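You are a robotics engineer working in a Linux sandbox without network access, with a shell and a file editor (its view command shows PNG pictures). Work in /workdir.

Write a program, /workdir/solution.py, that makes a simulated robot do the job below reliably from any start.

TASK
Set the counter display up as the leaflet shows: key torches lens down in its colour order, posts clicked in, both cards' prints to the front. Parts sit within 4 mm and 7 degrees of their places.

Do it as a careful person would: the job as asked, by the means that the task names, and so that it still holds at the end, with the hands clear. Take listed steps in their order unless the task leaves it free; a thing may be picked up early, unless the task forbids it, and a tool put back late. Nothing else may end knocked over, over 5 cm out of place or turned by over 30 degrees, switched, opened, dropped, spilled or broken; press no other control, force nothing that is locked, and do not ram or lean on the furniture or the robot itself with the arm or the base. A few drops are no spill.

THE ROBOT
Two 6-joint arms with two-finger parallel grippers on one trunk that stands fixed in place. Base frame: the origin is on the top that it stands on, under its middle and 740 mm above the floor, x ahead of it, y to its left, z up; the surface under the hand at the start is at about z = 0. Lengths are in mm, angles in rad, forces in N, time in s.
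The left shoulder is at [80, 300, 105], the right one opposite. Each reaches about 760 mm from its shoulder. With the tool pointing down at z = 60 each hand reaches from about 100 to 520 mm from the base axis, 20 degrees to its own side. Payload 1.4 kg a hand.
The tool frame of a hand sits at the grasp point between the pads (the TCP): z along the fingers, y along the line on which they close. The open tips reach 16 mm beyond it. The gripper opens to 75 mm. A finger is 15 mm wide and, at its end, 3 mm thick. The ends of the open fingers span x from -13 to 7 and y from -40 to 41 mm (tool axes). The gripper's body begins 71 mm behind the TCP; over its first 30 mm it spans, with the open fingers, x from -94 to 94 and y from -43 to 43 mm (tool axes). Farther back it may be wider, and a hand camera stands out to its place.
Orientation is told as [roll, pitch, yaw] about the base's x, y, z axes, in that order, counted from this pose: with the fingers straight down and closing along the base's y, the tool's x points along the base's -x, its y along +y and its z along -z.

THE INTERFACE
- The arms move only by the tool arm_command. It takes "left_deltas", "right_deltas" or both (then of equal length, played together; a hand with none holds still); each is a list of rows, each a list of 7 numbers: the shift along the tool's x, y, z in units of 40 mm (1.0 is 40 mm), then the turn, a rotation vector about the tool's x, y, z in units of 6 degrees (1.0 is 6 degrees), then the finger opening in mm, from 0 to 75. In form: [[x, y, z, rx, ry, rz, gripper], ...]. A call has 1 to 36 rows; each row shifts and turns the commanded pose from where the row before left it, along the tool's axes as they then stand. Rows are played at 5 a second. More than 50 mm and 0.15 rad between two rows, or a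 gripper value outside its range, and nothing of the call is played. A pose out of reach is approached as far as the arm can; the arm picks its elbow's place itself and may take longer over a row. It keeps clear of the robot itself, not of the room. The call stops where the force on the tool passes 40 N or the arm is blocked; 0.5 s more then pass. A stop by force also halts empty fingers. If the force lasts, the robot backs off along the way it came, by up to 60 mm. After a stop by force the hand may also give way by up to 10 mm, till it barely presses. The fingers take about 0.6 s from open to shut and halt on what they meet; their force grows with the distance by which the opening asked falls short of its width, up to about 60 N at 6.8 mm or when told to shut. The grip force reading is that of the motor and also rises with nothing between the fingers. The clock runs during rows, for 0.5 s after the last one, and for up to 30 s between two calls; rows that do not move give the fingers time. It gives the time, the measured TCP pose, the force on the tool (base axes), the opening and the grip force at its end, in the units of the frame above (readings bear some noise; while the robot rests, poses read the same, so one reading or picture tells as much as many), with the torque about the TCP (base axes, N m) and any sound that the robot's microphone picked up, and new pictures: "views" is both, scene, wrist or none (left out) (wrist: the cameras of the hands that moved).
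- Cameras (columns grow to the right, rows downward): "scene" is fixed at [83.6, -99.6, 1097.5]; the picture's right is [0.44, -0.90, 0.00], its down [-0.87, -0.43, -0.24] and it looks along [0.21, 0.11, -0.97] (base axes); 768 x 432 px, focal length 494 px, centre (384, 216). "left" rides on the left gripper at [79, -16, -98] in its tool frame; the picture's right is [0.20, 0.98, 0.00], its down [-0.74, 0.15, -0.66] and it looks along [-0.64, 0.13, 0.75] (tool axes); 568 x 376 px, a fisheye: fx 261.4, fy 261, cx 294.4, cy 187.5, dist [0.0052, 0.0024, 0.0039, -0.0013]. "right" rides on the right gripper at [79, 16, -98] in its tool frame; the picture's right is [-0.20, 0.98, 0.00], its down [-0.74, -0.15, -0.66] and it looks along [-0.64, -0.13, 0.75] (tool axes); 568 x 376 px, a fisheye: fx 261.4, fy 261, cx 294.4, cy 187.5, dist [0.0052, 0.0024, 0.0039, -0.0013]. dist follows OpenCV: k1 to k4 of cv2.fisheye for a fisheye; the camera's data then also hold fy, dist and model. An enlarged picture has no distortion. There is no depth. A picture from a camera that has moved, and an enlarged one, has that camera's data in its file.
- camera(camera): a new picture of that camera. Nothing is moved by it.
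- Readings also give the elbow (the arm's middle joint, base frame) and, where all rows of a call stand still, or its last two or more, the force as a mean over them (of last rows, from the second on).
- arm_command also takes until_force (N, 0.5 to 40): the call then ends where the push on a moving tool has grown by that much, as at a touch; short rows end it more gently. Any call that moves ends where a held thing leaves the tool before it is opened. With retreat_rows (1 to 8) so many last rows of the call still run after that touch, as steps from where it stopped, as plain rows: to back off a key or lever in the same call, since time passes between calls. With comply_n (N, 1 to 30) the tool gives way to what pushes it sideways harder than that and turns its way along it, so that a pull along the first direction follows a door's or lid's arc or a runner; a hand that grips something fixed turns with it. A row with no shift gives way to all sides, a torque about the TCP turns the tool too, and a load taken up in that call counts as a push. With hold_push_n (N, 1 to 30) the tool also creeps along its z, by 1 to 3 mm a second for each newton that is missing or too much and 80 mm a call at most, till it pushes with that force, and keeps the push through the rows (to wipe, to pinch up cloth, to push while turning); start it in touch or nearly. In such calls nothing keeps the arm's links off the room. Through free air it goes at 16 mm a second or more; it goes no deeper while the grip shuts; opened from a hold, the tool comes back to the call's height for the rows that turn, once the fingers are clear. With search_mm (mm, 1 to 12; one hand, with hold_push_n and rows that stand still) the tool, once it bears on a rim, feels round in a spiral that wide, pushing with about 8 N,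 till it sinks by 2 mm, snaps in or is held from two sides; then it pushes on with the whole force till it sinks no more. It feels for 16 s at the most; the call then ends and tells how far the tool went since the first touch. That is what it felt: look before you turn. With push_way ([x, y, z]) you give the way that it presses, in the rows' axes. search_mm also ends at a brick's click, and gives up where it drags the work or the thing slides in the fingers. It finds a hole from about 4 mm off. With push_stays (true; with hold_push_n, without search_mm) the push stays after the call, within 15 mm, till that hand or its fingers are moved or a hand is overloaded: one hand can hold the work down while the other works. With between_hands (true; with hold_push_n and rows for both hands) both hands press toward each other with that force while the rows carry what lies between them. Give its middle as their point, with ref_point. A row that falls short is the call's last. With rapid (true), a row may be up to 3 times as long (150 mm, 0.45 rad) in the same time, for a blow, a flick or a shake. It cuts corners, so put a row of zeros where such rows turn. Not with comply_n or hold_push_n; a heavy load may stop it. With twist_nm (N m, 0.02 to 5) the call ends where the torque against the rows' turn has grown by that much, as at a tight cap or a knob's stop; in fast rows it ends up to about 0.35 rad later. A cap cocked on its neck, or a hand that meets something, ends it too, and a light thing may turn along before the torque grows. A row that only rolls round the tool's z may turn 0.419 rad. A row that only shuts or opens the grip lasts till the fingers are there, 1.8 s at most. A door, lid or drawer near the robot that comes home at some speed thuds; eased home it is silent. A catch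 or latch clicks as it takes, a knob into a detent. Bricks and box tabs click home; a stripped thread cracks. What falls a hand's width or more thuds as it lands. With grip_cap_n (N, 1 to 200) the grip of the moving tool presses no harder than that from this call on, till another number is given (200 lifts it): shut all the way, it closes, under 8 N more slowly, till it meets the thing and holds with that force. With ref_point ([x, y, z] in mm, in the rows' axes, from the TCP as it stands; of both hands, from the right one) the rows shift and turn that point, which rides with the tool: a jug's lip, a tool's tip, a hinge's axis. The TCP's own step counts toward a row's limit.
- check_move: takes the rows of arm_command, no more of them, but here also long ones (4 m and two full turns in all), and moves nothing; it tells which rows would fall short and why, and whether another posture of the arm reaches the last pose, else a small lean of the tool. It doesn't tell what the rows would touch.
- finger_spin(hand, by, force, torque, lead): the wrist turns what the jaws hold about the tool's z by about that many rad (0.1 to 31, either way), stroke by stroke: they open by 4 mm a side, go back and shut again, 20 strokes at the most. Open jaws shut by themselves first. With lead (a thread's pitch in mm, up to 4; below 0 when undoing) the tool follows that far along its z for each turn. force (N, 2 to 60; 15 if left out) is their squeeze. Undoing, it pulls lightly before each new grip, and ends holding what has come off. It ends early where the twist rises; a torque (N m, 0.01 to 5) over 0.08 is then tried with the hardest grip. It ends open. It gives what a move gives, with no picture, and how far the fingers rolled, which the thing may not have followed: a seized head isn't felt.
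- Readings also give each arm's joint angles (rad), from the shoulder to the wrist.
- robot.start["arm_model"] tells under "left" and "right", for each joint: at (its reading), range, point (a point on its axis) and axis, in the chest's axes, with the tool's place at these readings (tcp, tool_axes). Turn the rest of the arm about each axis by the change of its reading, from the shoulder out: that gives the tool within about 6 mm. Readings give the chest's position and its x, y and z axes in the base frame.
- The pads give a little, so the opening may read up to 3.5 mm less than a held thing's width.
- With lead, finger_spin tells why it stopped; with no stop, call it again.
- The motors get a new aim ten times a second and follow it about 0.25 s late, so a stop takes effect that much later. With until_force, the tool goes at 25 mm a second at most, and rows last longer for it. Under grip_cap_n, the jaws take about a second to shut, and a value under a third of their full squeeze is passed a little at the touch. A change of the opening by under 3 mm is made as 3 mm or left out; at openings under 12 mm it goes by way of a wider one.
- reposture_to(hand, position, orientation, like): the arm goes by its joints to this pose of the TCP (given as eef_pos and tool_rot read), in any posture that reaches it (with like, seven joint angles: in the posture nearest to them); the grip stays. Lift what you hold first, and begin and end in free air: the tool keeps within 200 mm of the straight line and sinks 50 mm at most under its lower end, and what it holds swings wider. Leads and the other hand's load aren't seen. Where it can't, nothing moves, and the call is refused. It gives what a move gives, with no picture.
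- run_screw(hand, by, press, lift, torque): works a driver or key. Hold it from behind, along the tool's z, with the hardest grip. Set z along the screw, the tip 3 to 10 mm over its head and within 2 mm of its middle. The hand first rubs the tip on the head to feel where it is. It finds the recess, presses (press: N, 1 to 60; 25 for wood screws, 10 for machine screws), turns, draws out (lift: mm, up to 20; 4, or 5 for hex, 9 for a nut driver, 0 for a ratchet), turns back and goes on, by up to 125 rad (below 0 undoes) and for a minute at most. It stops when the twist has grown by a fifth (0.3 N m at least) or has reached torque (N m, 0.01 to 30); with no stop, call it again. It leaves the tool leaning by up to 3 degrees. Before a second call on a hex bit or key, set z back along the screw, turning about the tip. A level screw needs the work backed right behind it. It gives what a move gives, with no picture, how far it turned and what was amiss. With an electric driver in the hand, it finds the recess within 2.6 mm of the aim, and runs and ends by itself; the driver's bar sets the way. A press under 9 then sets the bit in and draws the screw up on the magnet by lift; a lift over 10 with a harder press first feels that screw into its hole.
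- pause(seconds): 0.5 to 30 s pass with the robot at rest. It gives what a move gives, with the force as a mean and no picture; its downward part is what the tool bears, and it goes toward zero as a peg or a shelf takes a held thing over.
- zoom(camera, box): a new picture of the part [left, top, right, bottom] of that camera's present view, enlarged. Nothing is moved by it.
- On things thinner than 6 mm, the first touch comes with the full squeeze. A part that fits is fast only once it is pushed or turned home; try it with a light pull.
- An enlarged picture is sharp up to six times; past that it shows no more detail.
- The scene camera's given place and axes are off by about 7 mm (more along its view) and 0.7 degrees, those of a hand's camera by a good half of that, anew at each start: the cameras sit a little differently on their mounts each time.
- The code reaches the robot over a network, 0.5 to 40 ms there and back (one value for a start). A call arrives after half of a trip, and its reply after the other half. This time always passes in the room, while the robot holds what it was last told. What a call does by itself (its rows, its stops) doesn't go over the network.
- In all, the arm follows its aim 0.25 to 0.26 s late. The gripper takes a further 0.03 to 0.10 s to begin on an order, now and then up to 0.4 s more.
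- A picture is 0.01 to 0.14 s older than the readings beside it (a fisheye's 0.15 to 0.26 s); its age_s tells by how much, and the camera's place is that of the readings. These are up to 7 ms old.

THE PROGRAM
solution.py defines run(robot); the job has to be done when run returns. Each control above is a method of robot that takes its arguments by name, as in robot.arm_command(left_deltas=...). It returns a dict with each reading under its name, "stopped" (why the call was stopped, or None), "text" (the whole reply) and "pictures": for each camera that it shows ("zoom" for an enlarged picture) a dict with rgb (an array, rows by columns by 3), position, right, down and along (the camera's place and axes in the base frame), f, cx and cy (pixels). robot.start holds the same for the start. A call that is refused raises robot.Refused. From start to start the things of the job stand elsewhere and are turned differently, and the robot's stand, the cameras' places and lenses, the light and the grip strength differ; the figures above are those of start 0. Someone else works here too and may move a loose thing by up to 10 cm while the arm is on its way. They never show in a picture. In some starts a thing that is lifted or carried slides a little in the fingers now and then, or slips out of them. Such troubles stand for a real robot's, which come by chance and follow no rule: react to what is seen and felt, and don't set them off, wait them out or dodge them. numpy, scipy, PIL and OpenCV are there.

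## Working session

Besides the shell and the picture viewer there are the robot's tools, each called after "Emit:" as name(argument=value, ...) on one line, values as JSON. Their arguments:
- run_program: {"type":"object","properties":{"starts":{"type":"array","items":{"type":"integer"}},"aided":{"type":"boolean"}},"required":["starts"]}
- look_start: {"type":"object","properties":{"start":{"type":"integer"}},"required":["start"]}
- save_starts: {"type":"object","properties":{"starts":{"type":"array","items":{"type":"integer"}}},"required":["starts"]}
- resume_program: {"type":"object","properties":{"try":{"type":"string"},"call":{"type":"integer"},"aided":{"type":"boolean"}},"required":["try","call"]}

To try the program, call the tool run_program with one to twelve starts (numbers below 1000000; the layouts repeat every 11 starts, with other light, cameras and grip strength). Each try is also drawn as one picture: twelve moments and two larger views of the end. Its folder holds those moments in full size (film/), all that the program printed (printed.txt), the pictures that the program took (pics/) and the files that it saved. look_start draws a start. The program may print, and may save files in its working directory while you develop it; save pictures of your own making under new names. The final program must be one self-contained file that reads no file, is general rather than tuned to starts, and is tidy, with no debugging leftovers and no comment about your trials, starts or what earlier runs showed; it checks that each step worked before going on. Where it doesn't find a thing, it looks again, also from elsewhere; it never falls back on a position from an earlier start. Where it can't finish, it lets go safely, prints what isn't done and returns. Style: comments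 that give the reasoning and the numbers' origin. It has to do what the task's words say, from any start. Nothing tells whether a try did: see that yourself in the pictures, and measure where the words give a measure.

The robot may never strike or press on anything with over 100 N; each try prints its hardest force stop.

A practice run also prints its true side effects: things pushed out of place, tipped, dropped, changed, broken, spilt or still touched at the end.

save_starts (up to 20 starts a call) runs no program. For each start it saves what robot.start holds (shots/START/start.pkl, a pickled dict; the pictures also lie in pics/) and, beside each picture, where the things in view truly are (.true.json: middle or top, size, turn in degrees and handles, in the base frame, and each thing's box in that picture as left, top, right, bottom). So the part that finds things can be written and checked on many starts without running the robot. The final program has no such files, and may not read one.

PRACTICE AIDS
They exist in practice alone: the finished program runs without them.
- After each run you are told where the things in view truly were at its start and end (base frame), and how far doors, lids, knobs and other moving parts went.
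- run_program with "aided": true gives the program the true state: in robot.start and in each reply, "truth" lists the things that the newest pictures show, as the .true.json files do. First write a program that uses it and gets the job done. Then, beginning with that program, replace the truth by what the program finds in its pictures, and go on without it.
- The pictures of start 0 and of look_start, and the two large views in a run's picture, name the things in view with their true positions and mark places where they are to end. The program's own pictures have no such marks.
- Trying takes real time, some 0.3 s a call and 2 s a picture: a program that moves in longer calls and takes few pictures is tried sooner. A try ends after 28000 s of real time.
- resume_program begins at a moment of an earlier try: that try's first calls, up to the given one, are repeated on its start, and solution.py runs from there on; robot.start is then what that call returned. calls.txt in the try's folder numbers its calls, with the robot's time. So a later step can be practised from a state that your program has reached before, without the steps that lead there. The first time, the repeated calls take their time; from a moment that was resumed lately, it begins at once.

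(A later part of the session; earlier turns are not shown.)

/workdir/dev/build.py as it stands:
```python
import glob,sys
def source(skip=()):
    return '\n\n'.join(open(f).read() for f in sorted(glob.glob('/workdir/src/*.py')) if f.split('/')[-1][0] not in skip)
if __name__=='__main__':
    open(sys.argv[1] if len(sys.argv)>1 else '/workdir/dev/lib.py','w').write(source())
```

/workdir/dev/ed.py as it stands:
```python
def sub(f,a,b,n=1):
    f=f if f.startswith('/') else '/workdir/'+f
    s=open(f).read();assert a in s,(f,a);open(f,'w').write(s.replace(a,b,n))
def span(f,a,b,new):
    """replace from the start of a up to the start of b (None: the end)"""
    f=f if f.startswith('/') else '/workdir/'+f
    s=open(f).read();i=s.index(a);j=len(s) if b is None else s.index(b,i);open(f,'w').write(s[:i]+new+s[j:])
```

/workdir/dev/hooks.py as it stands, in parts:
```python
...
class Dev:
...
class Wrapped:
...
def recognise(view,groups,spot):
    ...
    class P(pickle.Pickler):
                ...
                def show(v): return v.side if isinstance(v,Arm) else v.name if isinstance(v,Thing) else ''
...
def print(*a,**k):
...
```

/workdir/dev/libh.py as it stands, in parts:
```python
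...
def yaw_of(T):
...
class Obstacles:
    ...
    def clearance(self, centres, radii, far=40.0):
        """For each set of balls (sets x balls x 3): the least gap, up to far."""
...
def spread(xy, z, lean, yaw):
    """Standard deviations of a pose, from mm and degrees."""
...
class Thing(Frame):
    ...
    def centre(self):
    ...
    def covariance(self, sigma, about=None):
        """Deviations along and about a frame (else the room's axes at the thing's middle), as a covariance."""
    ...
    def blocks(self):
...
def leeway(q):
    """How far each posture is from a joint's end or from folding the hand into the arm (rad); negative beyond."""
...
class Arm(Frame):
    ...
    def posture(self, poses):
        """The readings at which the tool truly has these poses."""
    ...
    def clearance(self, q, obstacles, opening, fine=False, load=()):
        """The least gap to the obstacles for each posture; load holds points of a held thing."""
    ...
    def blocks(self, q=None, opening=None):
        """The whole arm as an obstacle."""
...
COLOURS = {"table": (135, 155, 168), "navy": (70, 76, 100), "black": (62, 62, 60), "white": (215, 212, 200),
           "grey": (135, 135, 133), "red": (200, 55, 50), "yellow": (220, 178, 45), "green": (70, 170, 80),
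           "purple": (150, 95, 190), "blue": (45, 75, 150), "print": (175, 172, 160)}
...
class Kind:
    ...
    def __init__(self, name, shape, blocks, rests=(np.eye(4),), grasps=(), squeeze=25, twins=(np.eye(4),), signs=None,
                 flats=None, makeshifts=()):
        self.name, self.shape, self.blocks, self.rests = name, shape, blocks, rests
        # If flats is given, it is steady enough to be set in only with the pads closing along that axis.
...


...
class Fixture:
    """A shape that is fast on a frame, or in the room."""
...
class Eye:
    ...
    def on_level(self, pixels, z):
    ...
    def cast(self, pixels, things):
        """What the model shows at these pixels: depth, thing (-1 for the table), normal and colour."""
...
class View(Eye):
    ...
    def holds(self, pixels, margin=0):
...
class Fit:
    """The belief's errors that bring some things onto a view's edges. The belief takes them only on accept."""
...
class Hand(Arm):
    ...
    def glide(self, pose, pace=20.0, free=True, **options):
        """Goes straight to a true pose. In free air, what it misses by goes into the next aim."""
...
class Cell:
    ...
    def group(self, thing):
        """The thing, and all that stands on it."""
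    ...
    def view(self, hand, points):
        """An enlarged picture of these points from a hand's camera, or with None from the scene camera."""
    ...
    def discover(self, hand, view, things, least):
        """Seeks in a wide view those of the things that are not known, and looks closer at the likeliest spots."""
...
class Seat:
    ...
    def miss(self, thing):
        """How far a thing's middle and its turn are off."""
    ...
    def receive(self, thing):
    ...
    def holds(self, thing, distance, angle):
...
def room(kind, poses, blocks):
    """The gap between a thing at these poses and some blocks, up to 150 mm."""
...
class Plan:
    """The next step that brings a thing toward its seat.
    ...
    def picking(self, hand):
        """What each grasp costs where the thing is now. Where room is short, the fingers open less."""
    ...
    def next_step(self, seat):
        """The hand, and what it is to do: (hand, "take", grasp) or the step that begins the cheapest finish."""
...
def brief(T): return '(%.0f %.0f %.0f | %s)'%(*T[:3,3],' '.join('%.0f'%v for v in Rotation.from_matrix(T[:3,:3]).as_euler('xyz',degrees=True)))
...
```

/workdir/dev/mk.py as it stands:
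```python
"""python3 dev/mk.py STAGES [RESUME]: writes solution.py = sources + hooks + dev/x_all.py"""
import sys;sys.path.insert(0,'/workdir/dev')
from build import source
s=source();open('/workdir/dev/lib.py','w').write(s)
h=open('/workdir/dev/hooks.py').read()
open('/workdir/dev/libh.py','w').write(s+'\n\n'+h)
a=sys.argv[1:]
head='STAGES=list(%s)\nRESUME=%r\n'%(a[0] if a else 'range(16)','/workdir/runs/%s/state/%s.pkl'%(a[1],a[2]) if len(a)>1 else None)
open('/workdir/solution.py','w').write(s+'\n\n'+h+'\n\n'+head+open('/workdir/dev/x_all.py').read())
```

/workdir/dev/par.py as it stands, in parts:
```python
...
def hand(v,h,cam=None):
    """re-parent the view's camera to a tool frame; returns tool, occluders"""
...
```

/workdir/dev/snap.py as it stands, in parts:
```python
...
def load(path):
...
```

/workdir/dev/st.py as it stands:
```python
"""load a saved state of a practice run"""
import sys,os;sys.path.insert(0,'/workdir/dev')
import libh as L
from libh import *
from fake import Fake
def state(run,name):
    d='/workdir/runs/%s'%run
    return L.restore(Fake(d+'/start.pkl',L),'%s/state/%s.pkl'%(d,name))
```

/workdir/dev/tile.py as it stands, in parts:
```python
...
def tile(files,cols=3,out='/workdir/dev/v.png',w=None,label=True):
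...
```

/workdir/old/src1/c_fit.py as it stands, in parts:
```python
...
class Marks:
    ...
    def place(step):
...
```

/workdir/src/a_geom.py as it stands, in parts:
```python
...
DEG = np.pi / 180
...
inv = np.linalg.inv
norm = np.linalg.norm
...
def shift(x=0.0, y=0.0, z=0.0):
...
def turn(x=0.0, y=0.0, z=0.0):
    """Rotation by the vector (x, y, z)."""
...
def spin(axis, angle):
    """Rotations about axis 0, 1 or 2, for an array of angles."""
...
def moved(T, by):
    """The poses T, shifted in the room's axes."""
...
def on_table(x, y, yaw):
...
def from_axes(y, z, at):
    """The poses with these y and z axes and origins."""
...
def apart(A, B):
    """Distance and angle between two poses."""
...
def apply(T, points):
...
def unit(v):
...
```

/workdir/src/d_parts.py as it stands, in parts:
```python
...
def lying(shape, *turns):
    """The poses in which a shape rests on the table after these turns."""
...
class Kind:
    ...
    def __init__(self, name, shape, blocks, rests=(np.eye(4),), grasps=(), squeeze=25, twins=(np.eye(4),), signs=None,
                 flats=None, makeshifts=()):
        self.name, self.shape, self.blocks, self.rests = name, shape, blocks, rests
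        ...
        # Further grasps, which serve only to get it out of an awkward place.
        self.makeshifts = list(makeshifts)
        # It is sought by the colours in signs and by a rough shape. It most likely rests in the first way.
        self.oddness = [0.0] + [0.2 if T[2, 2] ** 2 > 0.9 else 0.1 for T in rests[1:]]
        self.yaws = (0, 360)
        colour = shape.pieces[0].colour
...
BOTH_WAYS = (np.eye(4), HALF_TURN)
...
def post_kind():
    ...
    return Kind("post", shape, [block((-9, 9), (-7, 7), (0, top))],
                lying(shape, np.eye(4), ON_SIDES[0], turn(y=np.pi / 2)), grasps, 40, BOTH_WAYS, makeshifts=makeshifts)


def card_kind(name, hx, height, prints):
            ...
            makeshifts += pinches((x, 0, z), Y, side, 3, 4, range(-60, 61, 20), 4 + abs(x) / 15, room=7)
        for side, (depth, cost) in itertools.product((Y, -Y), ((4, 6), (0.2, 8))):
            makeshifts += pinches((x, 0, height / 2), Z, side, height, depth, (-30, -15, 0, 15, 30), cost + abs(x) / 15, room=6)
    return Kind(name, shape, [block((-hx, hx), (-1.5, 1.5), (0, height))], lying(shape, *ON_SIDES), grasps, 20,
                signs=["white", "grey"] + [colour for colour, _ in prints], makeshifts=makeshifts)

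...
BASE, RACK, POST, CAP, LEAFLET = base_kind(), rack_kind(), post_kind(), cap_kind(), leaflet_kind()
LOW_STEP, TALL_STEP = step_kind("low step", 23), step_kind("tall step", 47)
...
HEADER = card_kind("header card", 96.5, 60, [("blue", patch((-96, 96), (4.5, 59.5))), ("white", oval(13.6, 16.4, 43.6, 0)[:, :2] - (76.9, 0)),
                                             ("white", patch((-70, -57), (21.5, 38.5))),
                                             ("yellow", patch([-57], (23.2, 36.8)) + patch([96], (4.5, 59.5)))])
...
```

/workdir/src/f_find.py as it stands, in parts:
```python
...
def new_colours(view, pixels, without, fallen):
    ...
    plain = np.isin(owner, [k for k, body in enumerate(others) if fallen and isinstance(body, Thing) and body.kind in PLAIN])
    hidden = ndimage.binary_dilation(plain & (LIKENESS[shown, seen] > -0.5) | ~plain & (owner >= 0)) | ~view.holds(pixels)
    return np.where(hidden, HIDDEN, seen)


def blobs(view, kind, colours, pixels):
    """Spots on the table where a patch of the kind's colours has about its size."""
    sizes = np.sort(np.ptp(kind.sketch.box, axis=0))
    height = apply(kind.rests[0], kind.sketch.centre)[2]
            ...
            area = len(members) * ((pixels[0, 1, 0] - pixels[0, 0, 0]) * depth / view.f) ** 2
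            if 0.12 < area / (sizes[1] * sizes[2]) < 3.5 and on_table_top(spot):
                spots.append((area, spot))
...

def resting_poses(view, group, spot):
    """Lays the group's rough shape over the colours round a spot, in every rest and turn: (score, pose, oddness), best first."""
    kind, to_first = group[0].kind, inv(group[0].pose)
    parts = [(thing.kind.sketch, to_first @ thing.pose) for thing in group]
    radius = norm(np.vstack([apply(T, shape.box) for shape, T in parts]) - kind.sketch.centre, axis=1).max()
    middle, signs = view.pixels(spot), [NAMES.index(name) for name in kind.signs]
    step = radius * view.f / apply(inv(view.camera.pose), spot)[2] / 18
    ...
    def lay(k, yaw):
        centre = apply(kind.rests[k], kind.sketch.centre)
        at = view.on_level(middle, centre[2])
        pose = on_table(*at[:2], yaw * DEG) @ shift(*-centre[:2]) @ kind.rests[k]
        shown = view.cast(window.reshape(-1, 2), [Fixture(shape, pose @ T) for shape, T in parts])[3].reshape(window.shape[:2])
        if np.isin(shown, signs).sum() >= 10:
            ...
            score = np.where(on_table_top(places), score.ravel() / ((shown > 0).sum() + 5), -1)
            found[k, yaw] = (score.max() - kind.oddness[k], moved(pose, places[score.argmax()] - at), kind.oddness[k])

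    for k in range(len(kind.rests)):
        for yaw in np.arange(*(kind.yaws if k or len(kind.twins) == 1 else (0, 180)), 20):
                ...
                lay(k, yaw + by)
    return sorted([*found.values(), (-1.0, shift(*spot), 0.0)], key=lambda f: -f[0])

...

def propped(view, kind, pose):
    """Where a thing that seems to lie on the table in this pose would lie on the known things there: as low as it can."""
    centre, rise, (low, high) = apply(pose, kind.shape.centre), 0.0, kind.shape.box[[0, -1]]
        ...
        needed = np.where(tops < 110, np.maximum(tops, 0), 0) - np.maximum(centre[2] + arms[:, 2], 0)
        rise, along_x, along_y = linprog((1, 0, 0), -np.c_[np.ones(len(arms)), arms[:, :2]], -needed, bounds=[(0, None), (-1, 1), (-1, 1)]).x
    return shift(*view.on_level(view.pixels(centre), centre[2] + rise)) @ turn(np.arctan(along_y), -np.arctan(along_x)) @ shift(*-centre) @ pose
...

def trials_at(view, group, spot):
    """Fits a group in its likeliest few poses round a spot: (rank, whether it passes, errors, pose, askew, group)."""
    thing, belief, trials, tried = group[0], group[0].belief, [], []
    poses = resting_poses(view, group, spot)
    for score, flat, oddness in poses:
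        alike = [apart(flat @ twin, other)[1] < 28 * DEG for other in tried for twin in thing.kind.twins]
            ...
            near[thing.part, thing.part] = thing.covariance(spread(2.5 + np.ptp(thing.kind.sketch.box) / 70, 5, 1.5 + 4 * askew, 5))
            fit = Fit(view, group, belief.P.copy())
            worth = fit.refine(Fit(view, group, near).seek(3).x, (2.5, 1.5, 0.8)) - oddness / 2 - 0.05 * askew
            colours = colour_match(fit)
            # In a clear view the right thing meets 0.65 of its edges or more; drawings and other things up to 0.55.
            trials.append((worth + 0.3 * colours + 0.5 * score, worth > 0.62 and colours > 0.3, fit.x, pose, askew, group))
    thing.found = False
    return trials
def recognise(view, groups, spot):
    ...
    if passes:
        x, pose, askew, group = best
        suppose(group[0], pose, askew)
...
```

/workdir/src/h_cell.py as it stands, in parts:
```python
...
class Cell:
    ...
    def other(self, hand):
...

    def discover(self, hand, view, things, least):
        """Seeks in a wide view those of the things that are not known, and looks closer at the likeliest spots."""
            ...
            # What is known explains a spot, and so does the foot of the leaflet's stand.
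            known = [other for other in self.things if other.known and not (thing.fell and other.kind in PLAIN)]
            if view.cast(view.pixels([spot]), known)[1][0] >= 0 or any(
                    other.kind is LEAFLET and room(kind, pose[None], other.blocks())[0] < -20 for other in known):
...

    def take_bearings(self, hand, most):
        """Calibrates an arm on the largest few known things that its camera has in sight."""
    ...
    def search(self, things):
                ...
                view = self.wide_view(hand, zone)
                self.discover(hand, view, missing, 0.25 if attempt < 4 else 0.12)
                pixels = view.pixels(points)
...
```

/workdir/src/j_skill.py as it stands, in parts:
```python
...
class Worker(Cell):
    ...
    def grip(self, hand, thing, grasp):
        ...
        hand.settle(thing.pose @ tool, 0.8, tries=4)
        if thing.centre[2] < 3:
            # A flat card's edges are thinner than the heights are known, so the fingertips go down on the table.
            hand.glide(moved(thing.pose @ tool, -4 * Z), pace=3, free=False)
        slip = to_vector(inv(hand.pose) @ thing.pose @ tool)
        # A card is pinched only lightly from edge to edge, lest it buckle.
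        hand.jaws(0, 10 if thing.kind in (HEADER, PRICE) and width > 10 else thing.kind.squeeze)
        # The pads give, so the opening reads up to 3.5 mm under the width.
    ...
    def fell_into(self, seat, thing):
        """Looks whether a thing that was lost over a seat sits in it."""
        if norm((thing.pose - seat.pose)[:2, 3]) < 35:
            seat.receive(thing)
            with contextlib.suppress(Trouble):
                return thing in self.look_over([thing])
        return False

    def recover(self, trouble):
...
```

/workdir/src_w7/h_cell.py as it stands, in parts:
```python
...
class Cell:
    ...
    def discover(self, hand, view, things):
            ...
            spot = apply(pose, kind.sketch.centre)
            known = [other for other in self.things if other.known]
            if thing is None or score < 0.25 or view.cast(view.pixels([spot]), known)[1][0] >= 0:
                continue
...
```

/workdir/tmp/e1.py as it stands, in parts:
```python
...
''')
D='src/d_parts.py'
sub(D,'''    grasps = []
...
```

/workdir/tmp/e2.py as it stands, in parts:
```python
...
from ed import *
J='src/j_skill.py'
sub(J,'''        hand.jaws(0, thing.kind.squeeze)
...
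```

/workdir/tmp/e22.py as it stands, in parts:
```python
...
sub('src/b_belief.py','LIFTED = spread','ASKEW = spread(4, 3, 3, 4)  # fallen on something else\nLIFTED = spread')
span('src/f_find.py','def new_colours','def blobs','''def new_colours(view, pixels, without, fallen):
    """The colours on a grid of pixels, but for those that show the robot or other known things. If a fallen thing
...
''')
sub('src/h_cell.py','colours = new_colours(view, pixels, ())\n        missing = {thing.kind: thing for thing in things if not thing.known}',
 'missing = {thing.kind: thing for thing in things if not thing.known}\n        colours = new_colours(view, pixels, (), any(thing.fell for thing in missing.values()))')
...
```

View /workdir/dev/v.png

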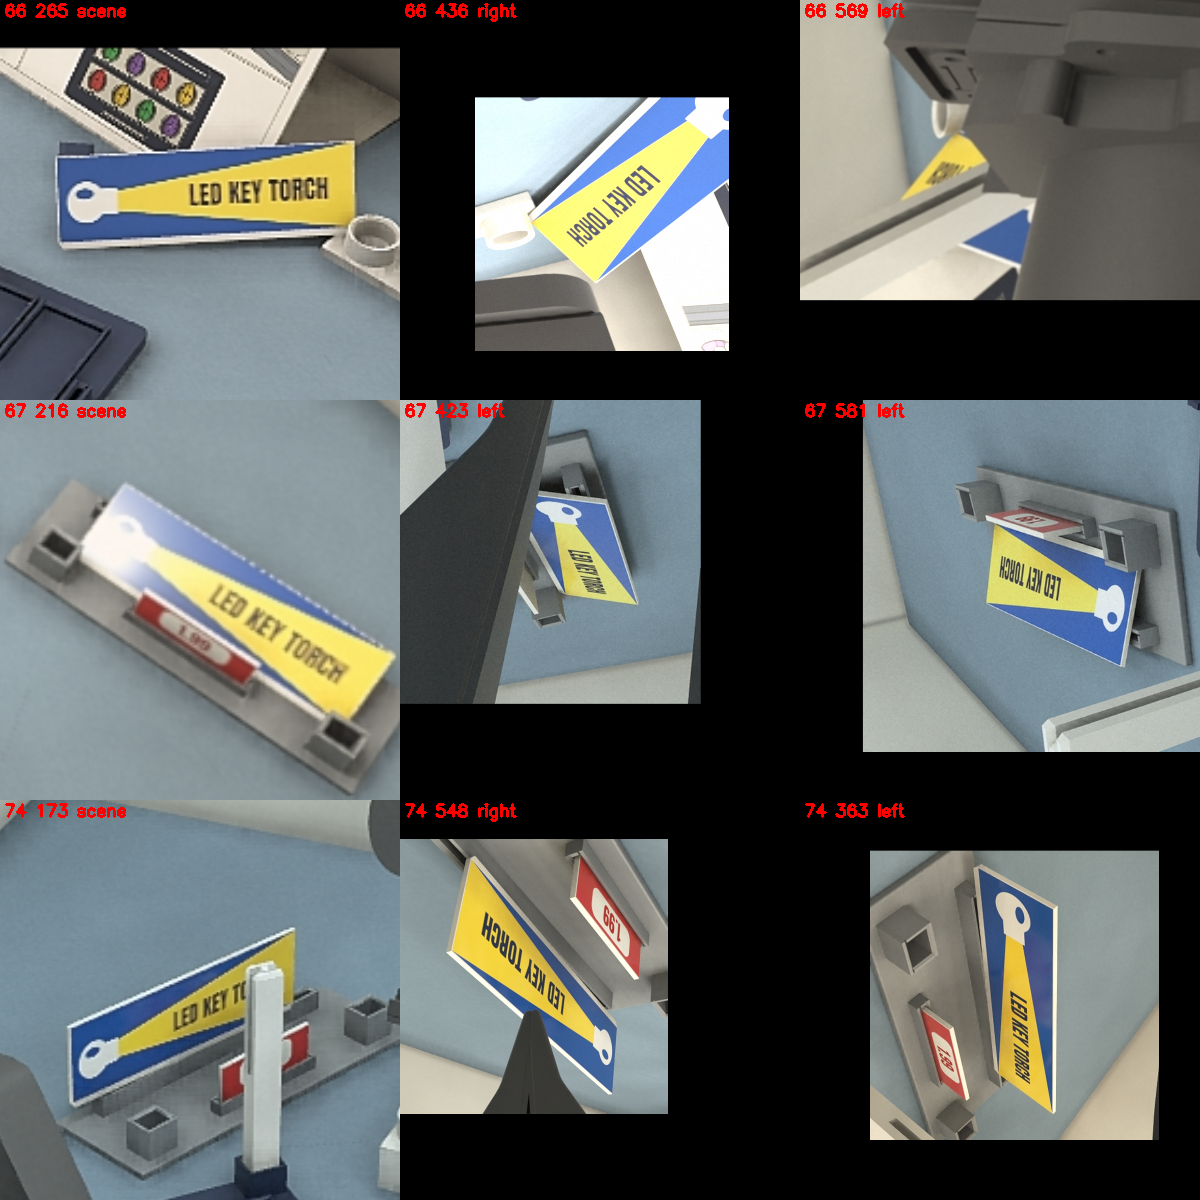

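```bash
cd /workdir; python3 dev/sum.py 032 71 | cut -c1-150 | uniq -c -f3 | head -20; grep -n "PLAN\|> move\|draw_rack\|STATE\|DONE" runs/032_start71/log.txt | tail -22 | cut -c1-150; grep -B12 "SAY the header card has left" runs/032_start66/log.txt | tail -14 | cut -c1-170
```

```text
      1 == start 71 layout 5 [91 c201 947s] {'take': 2, 'set in': 2, 'hand over': 0, 'lay down': 0} unseen 1 clear 2
      1     [60 c80 326s] > lose cap
      1     [60 c80 326s] SAY the cap is not where it was; trying again
      5     [91 c195 535s] SAY no way to move the rack; trying again
     11     [91 c195 688s] SAY no grasp brings the header card to its place; trying again
      5     [91 c197 809s] SAY no way to move the rack; trying again
     11     [91 c197 908s] SAY no grasp brings the price card to its place; trying again
145:[72 c122 395s] PLAN post right take cost 2.1 at (442 -479 6 | -0 -0 -61) (-5 0 144 | 180 24 180)
157:[75 c130 414s] STATE 130
158:[75 c130 414s] PLAN post right set in cost 2.0 at (440 -478 38 | 0 -0 -61) 
202:[82 c160 458s] STATE 160
203:[82 c160 458s] DONE post miss 0.0 0.1 vs truth [ 0.9 -1.7 -0.5] yaw -179.7 tilt 0
204:[82 c160 458s] PLAN post right take cost 5.9 at (538 -655 6 | -0 0 -61) (-7 0 140 | 180 60 180)
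215:[84 c168 468s] STATE 168
216:[84 c168 468s] PLAN post right set in cost 2.7 at (535 -653 36 | -0 1 -61) 
253:[91 c195 504s] STATE 195
254:[91 c195 504s] DONE post miss 0.0 0.1 vs truth [-187.4  -65.    -0.5] yaw -179.4 tilt 0
255:[91 c195 504s] > draw_rack_near
257:[91 c195 535s] > move rack
261:[91 c195 567s] > move rack
265:[91 c195 605s] > move rack
269:[91 c195 636s] > move rack
273:[91 c195 678s] > move rack
310:[91 c197 773s] > draw_rack_near
312:[91 c197 809s] > move rack
316:[91 c197 839s] > move rack
320:[91 c197 865s] > move rack
324:[91 c197 886s] > move rack
328:[91 c197 905s] > move rack
--
[141 c249 799s]   fit right header card match 0.94 surprise 3 n 297 moved 6.7/2.2
[141 c250 799s]     glide right (468 -199 49 | 180 11 133) miss [ 0.9 -0.1 -1.9] 0.5 F [7.0, 1.0, 1.0] open 68.4
[142 c251 801s]   fit right header card match 0.95 surprise 5 n 302 moved 2.5/0.1
[142 c252 802s]     glide right (465 -194 25 | 180 11 133) miss [ 0.1  0.8 -0.8] 0.2 F [0.1, -0.2, 1.3] open 68.4
[142 c254 805s]     glide right (465 -194 56 | 180 11 133) miss [ 0.  -0.8 -1.6] 0.2 F [-4.9, -0.8, -2.4] open 59.2
[143 c255 806s]   fit right header card match 0.95 surprise 2 n 289 moved 1.5/0.3
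[143 c255 806s] STATE 255
[143 c255 806s] PLAN header card right set in cost 2.7 at (445 -216 40 | -90 5 -47) 
[143 c255 806s] > set_in right
[143 c255 806s] > park left
[143 c257 814s]   >> arm_command stopped in row 13 (right hand): the held thing left the tool; the commanded pose is now the measured one ['stopped in row 13 (right hand)
[143 c257 814s] < set_in TROUBLE the header card has left the right hand
[143 c257 814s] SAY the header card has left the right hand; trying again
```

```bash
cd /workdir; cat > tmp/e3.py <<'EOF'
import sys;sys.path.insert(0,'dev')
from ed import *
D='src/d_parts.py';F='src/f_find.py';J='src/j_skill.py'
sub(D,'''                 flats=None, makeshifts=()):''','''                 flats=None, makeshifts=(), slants=()):''')
sub(D,'''        self.makeshifts = list(makeshifts)
''','''        self.makeshifts = list(makeshifts)
        # Further poses in which it may end after a fall, leaning on something or standing on an edge.
        self.slants = lying(shape, *slants)
''')
sub(D,'''grasps, 40, BOTH_WAYS, makeshifts=makeshifts)''','''grasps, 40, BOTH_WAYS,
                makeshifts=makeshifts, slants=[spin(axis, angle * DEG) for axis in (0, 1) for angle in (-65, -35, 35, 65)])''')
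sub(D,'''                signs=["white", "grey"] + [colour for colour, _ in prints], makeshifts=makeshifts)''',
'''                signs=["white", "grey"] + [colour for colour, _ in prints], flats=Y, makeshifts=makeshifts,
                slants=[turn(x=angle * DEG) for angle in range(0, 360, 30) if angle % 180 != 90])''')
span(F,'def resting_poses','    parts = [(thing.kind.sketch','''def resting_poses(view, group, spot):
    """Lays the group's rough shape over the colours round a spot, in every rest and turn.
    Returns (score, pose, oddness, whether it is a slant), the best first."""
    kind, to_first = group[0].kind, inv(group[0].pose)
    rests, oddness = kind.rests + kind.slants * group[0].fell, kind.oddness + [0.15] * len(kind.slants)
''')
sub(F,'''        centre = apply(kind.rests[k], kind.sketch.centre)
        at = view.on_level(middle, centre[2])
        pose = on_table(*at[:2], yaw * DEG) @ shift(*-centre[:2]) @ kind.rests[k]
''','''        centre = apply(rests[k], kind.sketch.centre)
        at = view.on_level(middle, centre[2])
        pose = on_table(*at[:2], yaw * DEG) @ shift(*-centre[:2]) @ rests[k]
''')
sub(F,'''(score.max() - kind.oddness[k], moved(pose, places[score.argmax()] - at), kind.oddness[k])

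    for k in range(len(kind.rests)):''','''(score.max() - oddness[k], moved(pose, places[score.argmax()] - at), oddness[k], k >= len(kind.rests))

    for k in range(len(rests)):''')
sub(F,"(-1.0, shift(*spot), 0.0)]","(-1.0, shift(*spot), 0.0, False)]")
sub(F,'''def propped(view, kind, pose):
    """Where a thing that seems to lie on the table in this pose would lie on the known things there: as low as it can."""''',
'''def propped(view, kind, pose, slope):
    """Where a thing that seems to lie on the table in this pose would lie on the known things there: as low as it
    can get by tipping up to that slope."""''')
sub(F,"bounds=[(0, None), (-1, 1), (-1, 1)]).x","bounds=[(0, None)] + 2 * [(-slope, slope)]).x")
span(F,"    for score, flat, oddness in poses:","            fit = Fit(view, group, belief.P.copy())",'''    for score, flat, oddness, slant in poses:
        alike = [apart(flat @ twin, other)[1] < 28 * DEG for other in tried for twin in thing.kind.twins]
        if score < max(0.1, poses[0][0] - 0.2) or any(alike) or len(tried) == 4 + 2 * thing.fell:
            continue
        tried.append(flat)
        raised = propped(view, thing.kind, flat, 0 if slant else 0.4) if thing.fell else flat
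        for askew, pose in [(slant, flat)] + [(True, raised)] * (apart(flat, raised)[0] > 1):
            # The edges are sought close to where the colours are, but that tells nothing yet of the camera's place.
            suppose(thing, pose, askew)
            near, across = np.zeros_like(belief.P), 2.5 + np.ptp(thing.kind.sketch.box) / 70
            ray = unit(thing.centre - view.camera.pose[:3, 3])
            about = from_axes(unit(np.cross(ray, view.camera.pose[:3, 0])), ray, thing.centre) if askew else None
            near[thing.part, thing.part] = thing.covariance(spread(across, 10, 7, 5) if askew else spread(across, 5, 1.5, 5), about)
''')
sub(J,'''        if norm((thing.pose - seat.pose)[:2, 3]) < 35:
            seat.receive(thing)
            with contextlib.suppress(Trouble):
                return thing in self.look_over([thing])
        return False
''','''        if norm((thing.pose - seat.pose)[:2, 3]) < 60:
            seat.receive(thing)
            with contextlib.suppress(Trouble):
                return thing in self.look_over([thing]) and all(np.less(seat.miss(thing), (5, 12 * DEG)))
        return False
''')
EOF
python3 tmp/e3.py; grep -n "def spin" -A8 src/a_geom.py; grep -n "def from_axes" -A8 src/a_geom.py; grep -n "trials_at\|resting_poses\|recognise" dev/hooks.py dev/x_all.py | cut -c1-200; python3 dev/mk.py; python3 - <<'EOF'
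import sys;sys.path.insert(0,'/workdir/dev')
from snap import *
c,v=load('/workdir/runs/032_start67/snap/216.pkl')
print([t for t in Dev.truth if 'header' in t['name']])
print([(t.name,t.found,t.fell) for t in c.things if 'card' in t.name])
EOF
```

```text
44:def spin(axis, angle):
45-    """Rotations about axis 0, 1 or 2, for an array of angles."""
46-    T = np.zeros(np.shape(angle) + (4, 4))
47-    i, j = (axis + 1) % 3, (axis + 2) % 3
48-    T[..., axis, axis] = T[..., 3, 3] = 1
49-    T[..., i, i] = T[..., j, j] = np.cos(angle)
50-    T[..., j, i] = np.sin(angle)
51-    T[..., i, j] = -T[..., j, i]
52-    return T
80:def from_axes(y, z, at):
81-    """The poses with these y and z axes and origins."""
82-    y, z, at = np.broadcast_arrays(y, z, at)
83-    T = np.zeros(y.shape[:-1] + (4, 4))
84-    T[..., :3, :] = np.stack([np.cross(y, z), y, z, at], -1)
85-    T[..., 3, 3] = 1
86-    return T
87-
88-
dev/hooks.py:56:_rec=recognise
dev/hooks.py:57:def recognise(view,groups,spot):
[{'name': 'header card', 'centre': [528.0, -357.0, 19.0], 'size': [193.0, 3.0, 60.0], 'yaw': -75.0, 'tilt': 68, 'foot_top_z': [6.0, 31.0]}]
[('header card', False, False), ('price card', True, False)]
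```

```bash
cd /workdir; python3 - <<'EOF'
import sys;sys.path.insert(0,'dev')
from ed import *
sub('src/d_parts.py',"self.name, self.shape, self.blocks, self.rests = name, shape, blocks, rests","self.name, self.shape, self.blocks, self.rests = name, shape, blocks, list(rests)")
EOF
python3 dev/mk.py; cat > tmp/t2.py <<'EOF'
import sys,glob;sys.path.insert(0,'/workdir/dev')
from snap import *
import libh
def test(run,name,ks):
  for k in ks:
    try: c,v=load('/workdir/runs/%s/snap/%03d.pkl'%(run,k))
    except FileNotFoundError: continue
    t=[t for t in c.things if t.name==name and not t.found]
    if not t: continue
    t=t[0];t.fell=True
    tr=[x for x in Dev.truth if name in x['name']]
    c.close_view=lambda hand,things,margin=12:(print('   close at',things[0].pose[:3,3].round()),v)[1]
    t0=time.time()
    c.discover(None,v,[t],0.25)
    print(run,k,Dev.cam,'found' if t.found else 'NOT',(t.centre.round(),'tilt',round(np.degrees(np.arccos(t.pose[2,2]))),'yaw',round(yaw_of(t.pose)/DEG)) if t.found else '',[(x['centre'],x.get('tilt'),x['yaw']) for x in tr],round(time.time()-t0,1))
if __name__=='__main__':
    test('032_start67','header card',[216,217,232,238,423,581])
    test('032_start74','header card',[172,173,185,188,363,548])
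    test('032_start66','header card',[265,266,280,436])
    test('032_start64','header card',range(238,256))
EOF
python3 tmp/t2.py 2>&1 | cut -c1-190
```

```text
032_start67 216 scene NOT  [([528.0, -357.0, 19.0], 68, -75.0)] 0.6
032_start67 217 scene NOT  [([528.0, -357.0, 19.0], 68, -75.0)] 1.0
032_start67 232 right NOT  [([528.0, -357.0, 19.0], 68, -75.0)] 1.5
032_start67 238 right NOT  [([528.0, -357.0, 19.0], 68, -75.0)] 1.4
032_start67 423 left NOT  [([528.0, -357.0, 19.0], 68, -75.0)] 0.1
032_start67 581 left NOT  [([528.0, -357.0, 19.0], 68, -75.0)] 1.0
032_start74 172 left NOT  [([428.0, -375.0, 50.0], 0, -117.0)] 1.0
032_start74 173 scene NOT  [([428.0, -375.0, 50.0], 0, -117.0)] 1.0
   close at [ 424. -392.    0.]
032_start74 185 right NOT  [([428.0, -375.0, 50.0], 0, -117.0)] 1.5
032_start74 188 right NOT  [([428.0, -375.0, 50.0], 0, -117.0)] 1.1
   close at [ 426. -410.   -0.]
Traceback (most recent call last):
  File "/workdir/tmp/t2.py", line 18, in <module>
    test('032_start74','header card',[172,173,185,188,363,548])
    ~~~~^^^^^^^^^^^^^^^^^^^^^^^^^^^^^^^^^^^^^^^^^^^^^^^^^^^^^^^
  File "/workdir/tmp/t2.py", line 14, in test
    c.discover(None,v,[t],0.25)
    ~~~~~~~~~~^^^^^^^^^^^^^^^^^
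  File "/workdir/dev/libh.py", line 1771, in discover
    recognise(self.close_view(hand, there, 25), [self.group(other) for other in rivals], spot)
    ~~~~~~~~~^^^^^^^^^^^^^^^^^^^^^^^^^^^^^^^^^^^^^^^^^^^^^^^^^^^^^^^^^^^^^^^^^^^^^^^^^^^^^^^^^
  File "/workdir/dev/libh.py", line 2663, in recognise
    try: _rec(view,groups,spot)
         ~~~~^^^^^^^^^^^^^^^^^^
  File "/workdir/dev/libh.py", line 1268, in recognise
    trials = [trial for group in groups for trial in trials_at(view, group, spot)]
                                                     ~~~~~~~~~^^^^^^^^^^^^^^^^^^^
  File "/workdir/dev/libh.py", line 1250, in trials_at
    for askew, pose in [(slant, flat)] + [(True, raised)] * (apart(flat, raised)[0] > 1):
                                         ~~~~~~~~~~~~~~~~~^~~~~~~~~~~~~~~~~~~~~~~~~~~~~~
TypeError: can't multiply sequence by non-int of type 'numpy.bool'
```

```bash
cd /workdir; python3 - <<'EOF'
import sys;sys.path.insert(0,'dev')
from ed import *
sub('src/f_find.py',"[(slant, flat)] + [(True, raised)] * (apart(flat, raised)[0] > 1):","[(slant, flat), (True, raised)][:1 + (apart(flat, raised)[0] > 1)]:")
EOF
python3 dev/mk.py; cat > tmp/t3.py <<'EOF'
import sys,glob;sys.path.insert(0,'/workdir/dev')
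from snap import *
from tile import tile
ims=[]
for run,k in (('032_start67',216),('032_start67',581),('032_start74',173),('032_start74',363)):
    c,v=load('/workdir/runs/%s/snap/%03d.pkl'%(run,k))
    t=[t for t in c.things if t.name=='header card'][0];t.fell=True
    pixels=pixel_grid((0,0),v.size-1,2);col=new_colours(v,pixels,(),True)
    pal=np.array(list(COLOURS.values())+[(255,0,255)],np.uint8)
    ims+= [cv2.resize(v.rgb[...,::-1],col.shape[::-1]),pal[col][...,::-1].copy()]
    for s in blobs(v,t.kind,col,pixels)[:8]:
        r=resting_poses(v,[t],s);print(run,k,s.round(),[(round(a[0],2),round(np.degrees(np.arccos(a[1][2,2]))),round(yaw_of(a[1])/DEG)) for a in r[:3]],v.cast(v.pixels([apply(r[0][1],t.kind.sketch.centre)]),v.scene)[1])
tile(ims,4,w=380,label=False)
EOF
python3 tmp/t3.py
```

```text
032_start67 216 [668. -66.   2.] [(np.float64(0.29), 90, 180), (np.float64(0.29), 90, 0), (np.float64(0.26), 90, -5)] [-1]
032_start67 581 [ 553. -380.    2.] [(np.float64(0.01), 90, -75), (np.float64(0.01), 60, -75), (np.float64(-0.04), 90, 105)] [1]
032_start67 581 [ 547. -365.    2.] [(np.float64(-0.03), 90, -5), (np.float64(-0.03), 90, 5), (np.float64(-0.03), 90, -175)] [1]
032_start74 173 [ 460. -446.    2.] [(np.float64(0.2), 0, -115), (np.float64(0.13), 0, -120), (np.float64(0.1), 90, -115)] [-1]
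032_start74 173 [ 460. -436.    2.] [(np.float64(0.18), 0, -115), (np.float64(0.1), 0, -120), (np.float64(0.04), 60, -120)] [-1]
032_start74 363 [ 440. -448.    2.] [(np.float64(0.33), 0, -115), (np.float64(0.16), 0, -120), (np.float64(0.13), 30, -120)] [-1]
032_start74 363 [ 436. -450.    2.] [(np.float64(0.23), 0, -115), (np.float64(0.18), 0, -120), (np.float64(0.12), 30, -120)] [-1]
```

View /workdir/dev/v.png

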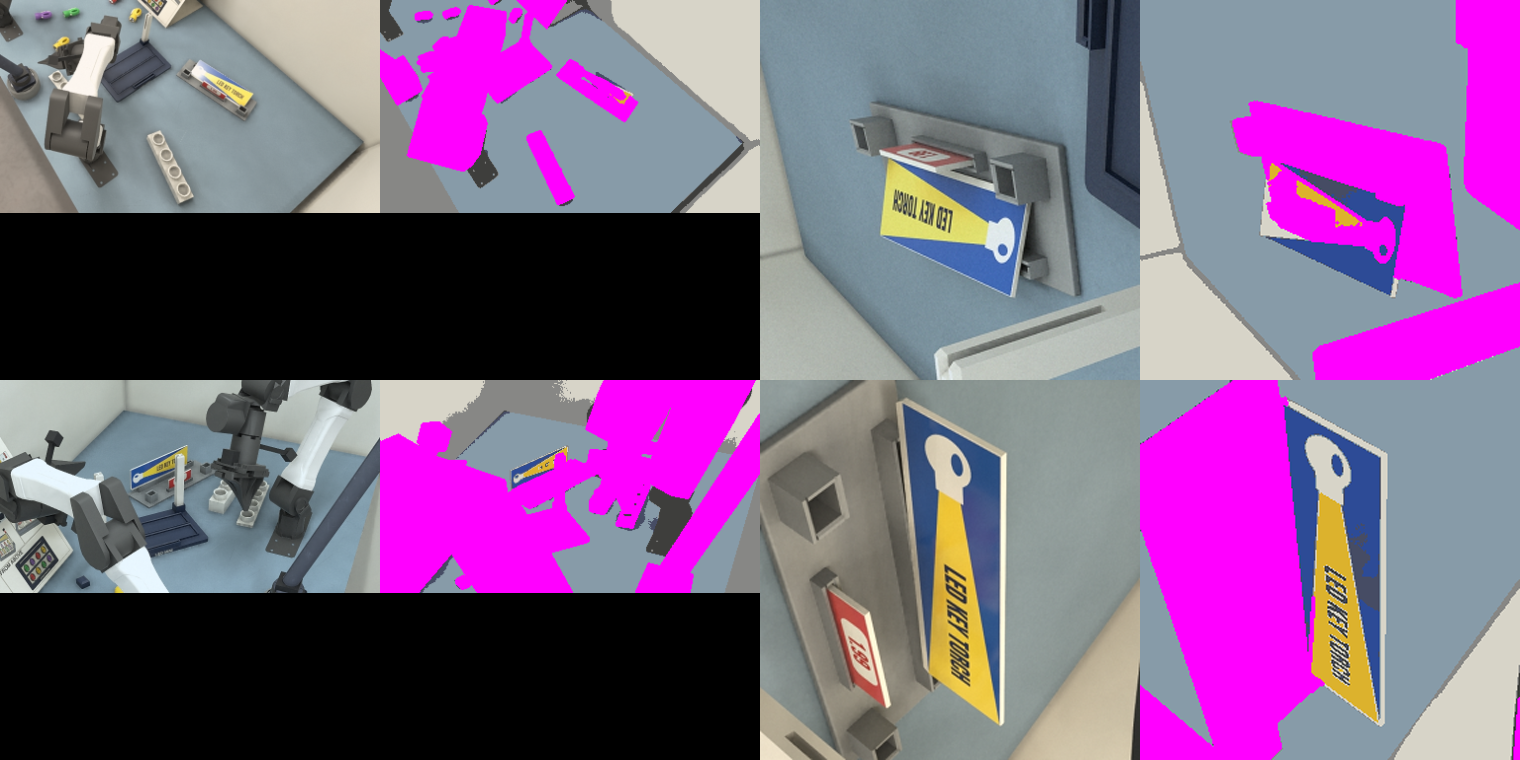

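```bash
cd /workdir; cat > tmp/e4.py <<'EOF'
import sys;sys.path.insert(0,'dev')
from ed import *
D='src/d_parts.py';F='src/f_find.py';J='src/j_skill.py';H='src/h_cell.py'
sub(F,'''    rests, oddness = kind.rests + kind.slants * group[0].fell, kind.oddness + [0.15] * len(kind.slants)
''','''    rests, oddness = kind.rests, kind.oddness
    if group[0].fell:
        rests, oddness = rests + kind.slants, [0.0] * len(rests) + [0.05] * len(kind.slants)
''')
sub(F,'''    hidden = ndimage.binary_dilation(plain & (LIKENESS[shown, seen] > -0.5) | ~plain & (owner >= 0)) | ~view.holds(pixels)
''','''    hidden = plain & (LIKENESS[shown, seen] > -0.5) | ndimage.binary_dilation(~plain & (owner >= 0)) | ~view.holds(pixels)
''')
sub(F,'''def blobs(view, kind, colours, pixels):
    """Spots on the table where a patch of the kind's colours has about its size."""
''','''def blobs(view, thing, colours, pixels):
    """Spots on the table where a patch of the thing's colours has about its size; of a fallen one less may show."""
    kind = thing.kind
''')
sub(F,"if 0.12 < area / (sizes[1] * sizes[2]) < 3.5","if 0.12 - 0.06 * thing.fell < area / (sizes[1] * sizes[2]) < 3.5")
sub(F,'''def trials_at(view, group, spot):
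    """Fits a group in its likeliest few poses round a spot: (rank, whether it passes, errors, pose, askew, group)."""''',
'''def trials_at(view, group, spot):
    """Fits a group in its likeliest few poses round a spot: (rank, edges met, colours met, errors, pose, askew, group)."""''')
sub(F,"if score < max(0.1, poses[0][0] - 0.2)","if score < max(0.1 - 0.07 * thing.fell, poses[0][0] - 0.2)")
sub(F,'''            # In a clear view the right thing meets 0.65 of its edges or more; drawings and other things up to 0.55.
            trials.append((worth + 0.3 * colours + 0.5 * score, worth > 0.62 and colours > 0.3, fit.x, pose, askew, group))
''','''            trials.append((worth + 0.3 * colours + 0.5 * score, worth, colours, fit.x, pose, askew, group))
''')
span(F,'def recognise','        x, pose, askew, group = best','''def recognise(view, groups, spot, wary):
    """Settles in a close view whether one of the groups lies near the spot. If so, the belief takes it."""
    trials = [trial for group in groups for trial in trials_at(view, group, spot)]
    _, edges, colours, *best = max(trials, key=lambda trial: trial[0], default=(0, 0, 0))
    # In a clear view the right thing meets 0.65 of its edges or more; drawings and other things up to 0.55, and up
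    # to 0.72 in one of the many poses of a fallen thing. A gloss may take most of a card's colours.
    if edges > (0.75 if wary else 0.62) and colours > (0.1 if edges > 0.8 else 0.3):
''')
span(H,'    def discover','    def take_bearings','''    def discover(self, hand, view, things, attempt):
        """Seeks in a wide view those of the things that are not known, and looks closer at the likeliest spots.
        In later attempts it asks for less."""
        pixels = pixel_grid((0, 0), view.size - 1, 2)
        missing = {thing.kind: thing for thing in things if not thing.known}
        colours = new_colours(view, pixels, (), any(thing.fell for thing in missing.values()))
        spots = [(*resting_poses(view, self.group(thing), spot)[0][:2], kind)
                 for kind, thing in missing.items() for spot in blobs(view, thing, colours, pixels)[:8]]
        # The leaflet and the rack come first, since their prints resemble the parts; else the best match gets a spot.
        for score, pose, kind in sorted(spots, key=lambda spot: -spot[0] - (spot[2] in (LEAFLET, RACK))):
            thing = next((thing for thing in things if thing.kind is kind and not thing.known), None)
            spot = apply(pose, kind.sketch.centre)
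            if thing is None or score < (0.05 if thing.fell else 0.25 if attempt < 4 else 0.12):
                continue
            # What is known explains a spot, and so does the foot of the leaflet's stand.
            known = [other for other in self.things if other.known and not (thing.fell and other.kind in PLAIN)]
            if view.cast(view.pixels([spot]), known)[1][0] >= 0 and not thing.fell or any(
                    other.kind is LEAFLET and room(kind, pose[None], other.blocks())[0] < -20 for other in known):
                continue
            there = [Fixture(member.kind.sketch, pose @ inv(thing.pose) @ member.pose) for member in self.group(thing)]
            # From above, one step nearly passes for the other, so both are tried.
            rivals = [other for other in things if not other.known and (other is thing or {kind, other.kind} == {LOW_STEP, TALL_STEP})]
            recognise(self.close_view(hand, there, 25), [self.group(other) for other in rivals], spot, thing.fell and attempt < 9)

''')
sub(H,'''            known = [other for other in self.things if other.known and not (thing.fell and other.kind in PLAIN)]
''','''            known = [other for other in self.things if other.known]
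''')
sub(H,"self.discover(hand, view, missing, 0.25 if attempt < 4 else 0.12)","self.discover(hand, view, missing, attempt)")
EOF
python3 tmp/e4.py; sed -n 54,64p dev/hooks.py
```

```text
    return r
Fit.seek=_fit_seek
_rec=recognise
def recognise(view,groups,spot):
    Dev.quiet=True
    try: _rec(view,groups,spot)
    finally: Dev.quiet=False
    group=([g for g in groups if g[0].found]+groups)[0];r=group[0].found
    f=Fit(view,group,view.camera.belief.P);f.refine(f.start,(.8,));os.makedirs('look',exist_ok=True);cv2.imwrite('look/%03d.jpg'%view.n,overlay(view,f.marks,f.x))
    note('  rec',Dev.cam,group[0].name,spot.round(),r,'match %.2f colour %.2f'%(f.match,colour_match(f)) if r else '',brief(group[0].pose) if r else '');return r
TRUE={'base':'display base','post':'display post','cap':'post cap'}
```

```bash
cd /workdir; sed -i 's/^def recognise(view,groups,spot):/def recognise(view,groups,spot,wary):/; s/try: _rec(view,groups,spot)/try: _rec(view,groups,spot,wary)/' dev/hooks.py; python3 dev/mk.py; sed -i 's/c.discover(None,v,\[t\],0.25)/c.discover(None,v,[t],0)/; s/(print(.   close at.,things\[0\].pose\[:3,3\].round()),v)\[1\]/v/' tmp/t2.py; cat >> tmp/t2.py <<'EOF'
    test('032_start73','header card',range(196,206))
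    test('032_start73','price card',range(256,266))
    test('032_start68','price card',range(274,290))
    test('031_start55','header card',[])
EOF
python3 tmp/t2.py 2>&1 | grep -v "  rec " | cut -c1-170
```

```text
032_start67 216 scene NOT  [([528.0, -357.0, 19.0], 68, -75.0)] 1.9
032_start67 217 scene NOT  [([528.0, -357.0, 19.0], 68, -75.0)] 1.8
032_start67 232 right NOT  [([528.0, -357.0, 19.0], 68, -75.0)] 4.6
032_start67 238 right found (array([ 531., -365.,   17.]), 'tilt', 68, 'yaw', -77) [([528.0, -357.0, 19.0], 68, -75.0)] 4.3
032_start67 423 left NOT  [([528.0, -357.0, 19.0], 68, -75.0)] 0.2
032_start67 581 left found (array([ 532., -369.,   18.]), 'tilt', 68, 'yaw', -76) [([528.0, -357.0, 19.0], 68, -75.0)] 3.6
032_start74 172 left NOT  [([428.0, -375.0, 50.0], 0, -117.0)] 1.2
032_start74 173 scene found (array([ 418., -377.,   49.]), 'tilt', 2, 'yaw', -116) [([428.0, -375.0, 50.0], 0, -117.0)] 4.4
032_start74 185 right found (array([ 418., -378.,   47.]), 'tilt', 1, 'yaw', -117) [([428.0, -375.0, 50.0], 0, -117.0)] 4.2
032_start74 188 right found (array([ 418., -379.,   47.]), 'tilt', 1, 'yaw', -117) [([428.0, -375.0, 50.0], 0, -117.0)] 4.9
032_start74 363 left found (array([ 418., -382.,   47.]), 'tilt', 0, 'yaw', -117) [([428.0, -375.0, 50.0], 0, -117.0)] 5.3
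032_start74 548 right found (array([ 419., -376.,   49.]), 'tilt', 0, 'yaw', -117) [([428.0, -375.0, 50.0], 0, -117.0)] 4.5
032_start66 265 scene found (array([543., -75.,  20.]), 'tilt', 37, 'yaw', -38) [([535.0, -79.0, 29.0], 36, -38.0)] 3.4
032_start66 266 scene found (array([548., -72.,  14.]), 'tilt', 47, 'yaw', -40) [([535.0, -79.0, 29.0], 36, -38.0)] 3.7
032_start66 280 right NOT  [([535.0, -79.0, 29.0], 36, -38.0)] 10.8
032_start66 436 right NOT  [([535.0, -79.0, 29.0], 36, -38.0)] 3.8
032_start64 238 left NOT  [([521.0, -47.0, 36.0], 0, -70.0)] 0.2
032_start64 239 scene found (array([520., -45.,  31.]), 'tilt', 4, 'yaw', -69) [([521.0, -47.0, 36.0], 0, -70.0)] 3.2
032_start64 240 scene found (array([523., -45.,  29.]), 'tilt', 5, 'yaw', -70) [([521.0, -47.0, 36.0], 0, -70.0)] 4.2
032_start64 241 scene NOT  [([521.0, -47.0, 36.0], 0, -70.0)] 2.0
032_start64 242 right NOT  [([521.0, -47.0, 36.0], 0, -70.0)] 1.1
032_start64 243 right NOT  [([521.0, -47.0, 36.0], 0, -70.0)] 0.2
032_start64 244 right NOT  [([521.0, -47.0, 36.0], 0, -70.0)] 1.1
032_start64 245 right NOT  [([521.0, -47.0, 36.0], 0, -70.0)] 0.1
032_start64 246 right NOT  [([521.0, -47.0, 36.0], 0, -70.0)] 0.2
032_start64 247 right found (array([ 54., 295.,   2.]), 'tilt', 90, 'yaw', 87) [([521.0, -47.0, 36.0], 0, -70.0)] 7.6
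032_start64 248 scene found (array([521., -45.,  30.]), 'tilt', 4, 'yaw', -69) [([521.0, -47.0, 36.0], 0, -70.0)] 4.7
032_start64 249 scene found (array([521., -45.,  31.]), 'tilt', 5, 'yaw', -69) [([521.0, -47.0, 36.0], 0, -70.0)] 4.0
032_start64 250 scene NOT  [([521.0, -47.0, 36.0], 0, -70.0)] 2.1
032_start64 251 scene found (array([521., -45.,  30.]), 'tilt', 4, 'yaw', -70) [([521.0, -47.0, 36.0], 0, -70.0)] 5.0
032_start64 252 scene found (array([520., -46.,  31.]), 'tilt', 3, 'yaw', -68) [([521.0, -47.0, 36.0], 0, -70.0)] 4.1
032_start64 253 scene NOT  [([521.0, -47.0, 36.0], 0, -70.0)] 2.1
032_start64 254 right found (array([515., -45.,  33.]), 'tilt', 0, 'yaw', -69) [([521.0, -47.0, 36.0], 0, -70.0)] 3.7
032_start64 255 right NOT  [([521.0, -47.0, 36.0], 0, -70.0)] 2.6
```

```bash
cd /workdir; cat > tmp/e5.py <<'EOF'
import sys;sys.path.insert(0,'dev')
from ed import *
D='src/d_parts.py';F='src/f_find.py';J='src/j_skill.py';H='src/h_cell.py'
sub(H,'''            if thing is None or score < (0.05 if thing.fell else 0.25 if attempt < 4 else 0.12):
                continue
''','''            if thing is None or score < (0.05 if thing.fell else 0.25 if attempt < 4 else 0.12):
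                continue
            # A fallen thing is first sought only near where it fell, and only in plain view.
            wary = thing.fell and attempt < 9
            if wary and norm(spot - self.lost[thing][0][:3, 3]) > 300:
                continue
''')
sub(H,"spot, thing.fell and attempt < 9)","spot, wary)")
sub(D,"((4, 6), (0.2, 8))","((4, 6), (-1.4, 8))")
span(J,'''        if thing.centre[2] < 3:''','''        slip = to_vector''','''        edgewise = thing.kind in (HEADER, PRICE) and width > 10
        if edgewise:
            # A card's edges are thinner than the heights are known, so the fingertips go down on what it lies on.
            hand.glide(moved(thing.pose @ tool, -5 * Z), pace=3, free=False)
''')
sub(J,"10 if thing.kind in (HEADER, PRICE) and width > 10 else","EDGE if edgewise else")
EOF
python3 tmp/e5.py; python3 dev/mk.py; cat > tmp/t1.py <<'EOF'
import sys;sys.path.insert(0,'/workdir/dev')
from st import *
for run,nm in (('032_start65','header card'),('032_start65','price card'),('032_start69','price card'),('032_start73','header card')):
    j=state(run,'end')
    for t in j.things:
        if t.name==nm and t.parent is None and t.found:
            seat=[s for s,p in j.places if t in p][0]
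            t0=time.time()
            p=Plan(j,t)
            print(run,nm,brief(t.pose),t.centre.round(),[ (h.side,np.isfinite(p.picking(h)).sum(),p.picking(h).min().round(1)) for h in j.hands.values()])
            h=j.right;q=h.posture(t.pose@p.tools);ok=(leeway(q)>0.03)&np.isfinite(p.costs[h]);print('   reach',ok.sum(),'gaps',np.sort(h.clearance(q[ok],p.obstacles,p.openings[ok],True))[::-1][:8].round(1) if ok.any() else '')
            try:
                s=p.next_step(seat);print('  ',s[0].side,s[1],round(p.cost,1),brief(s[2][0]),round(time.time()-t0,1))
            except Trouble as e: print('  ',e)
EOF
python3 tmp/t1.py
```

```text
032_start65 header card (541 -406 1 | -90 0 -54) [ 565. -388.    2.] [('left', np.int64(0), np.float64(inf)), ('right', np.int64(0), np.float64(inf))]
   reach 26 gaps [ -0.   -0.   -2.   -4.   -5.3  -5.3 -16.7 -16.8]
   no grasp brings the header card to its place
032_start65 price card (460 -569 2 | 77 -0 106) [ 476. -564.    6.] [('left', np.int64(0), np.float64(inf)), ('right', np.int64(0), np.float64(inf))]
   reach 29 gaps [-1.7 -1.8 -1.8 -1.8 -1.8 -1.9 -2.  -2. ]
   no grasp brings the price card to its place
032_start69 price card (404 -548 9 | 103 -0 -94) [ 387. -547.    5.] [('left', np.int64(0), np.float64(inf)), ('right', np.int64(2), np.float64(16.4))]
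   reach 68 gaps [-1.  -1.1 -1.1 -1.2 -1.2 -1.2 -1.2 -1.3]
   no grasp brings the price card to its place
032_start73 header card (501 -314 -6 | -64 -1 -48) [ 520. -296.    7.] [('left', np.int64(0), np.float64(inf)), ('right', np.int64(0), np.float64(inf))]
   reach 49 gaps [ -7.3  -7.9  -8.6  -9.2  -9.7  -9.8  -9.9 -10.5]
   no grasp brings the header card to its place
```

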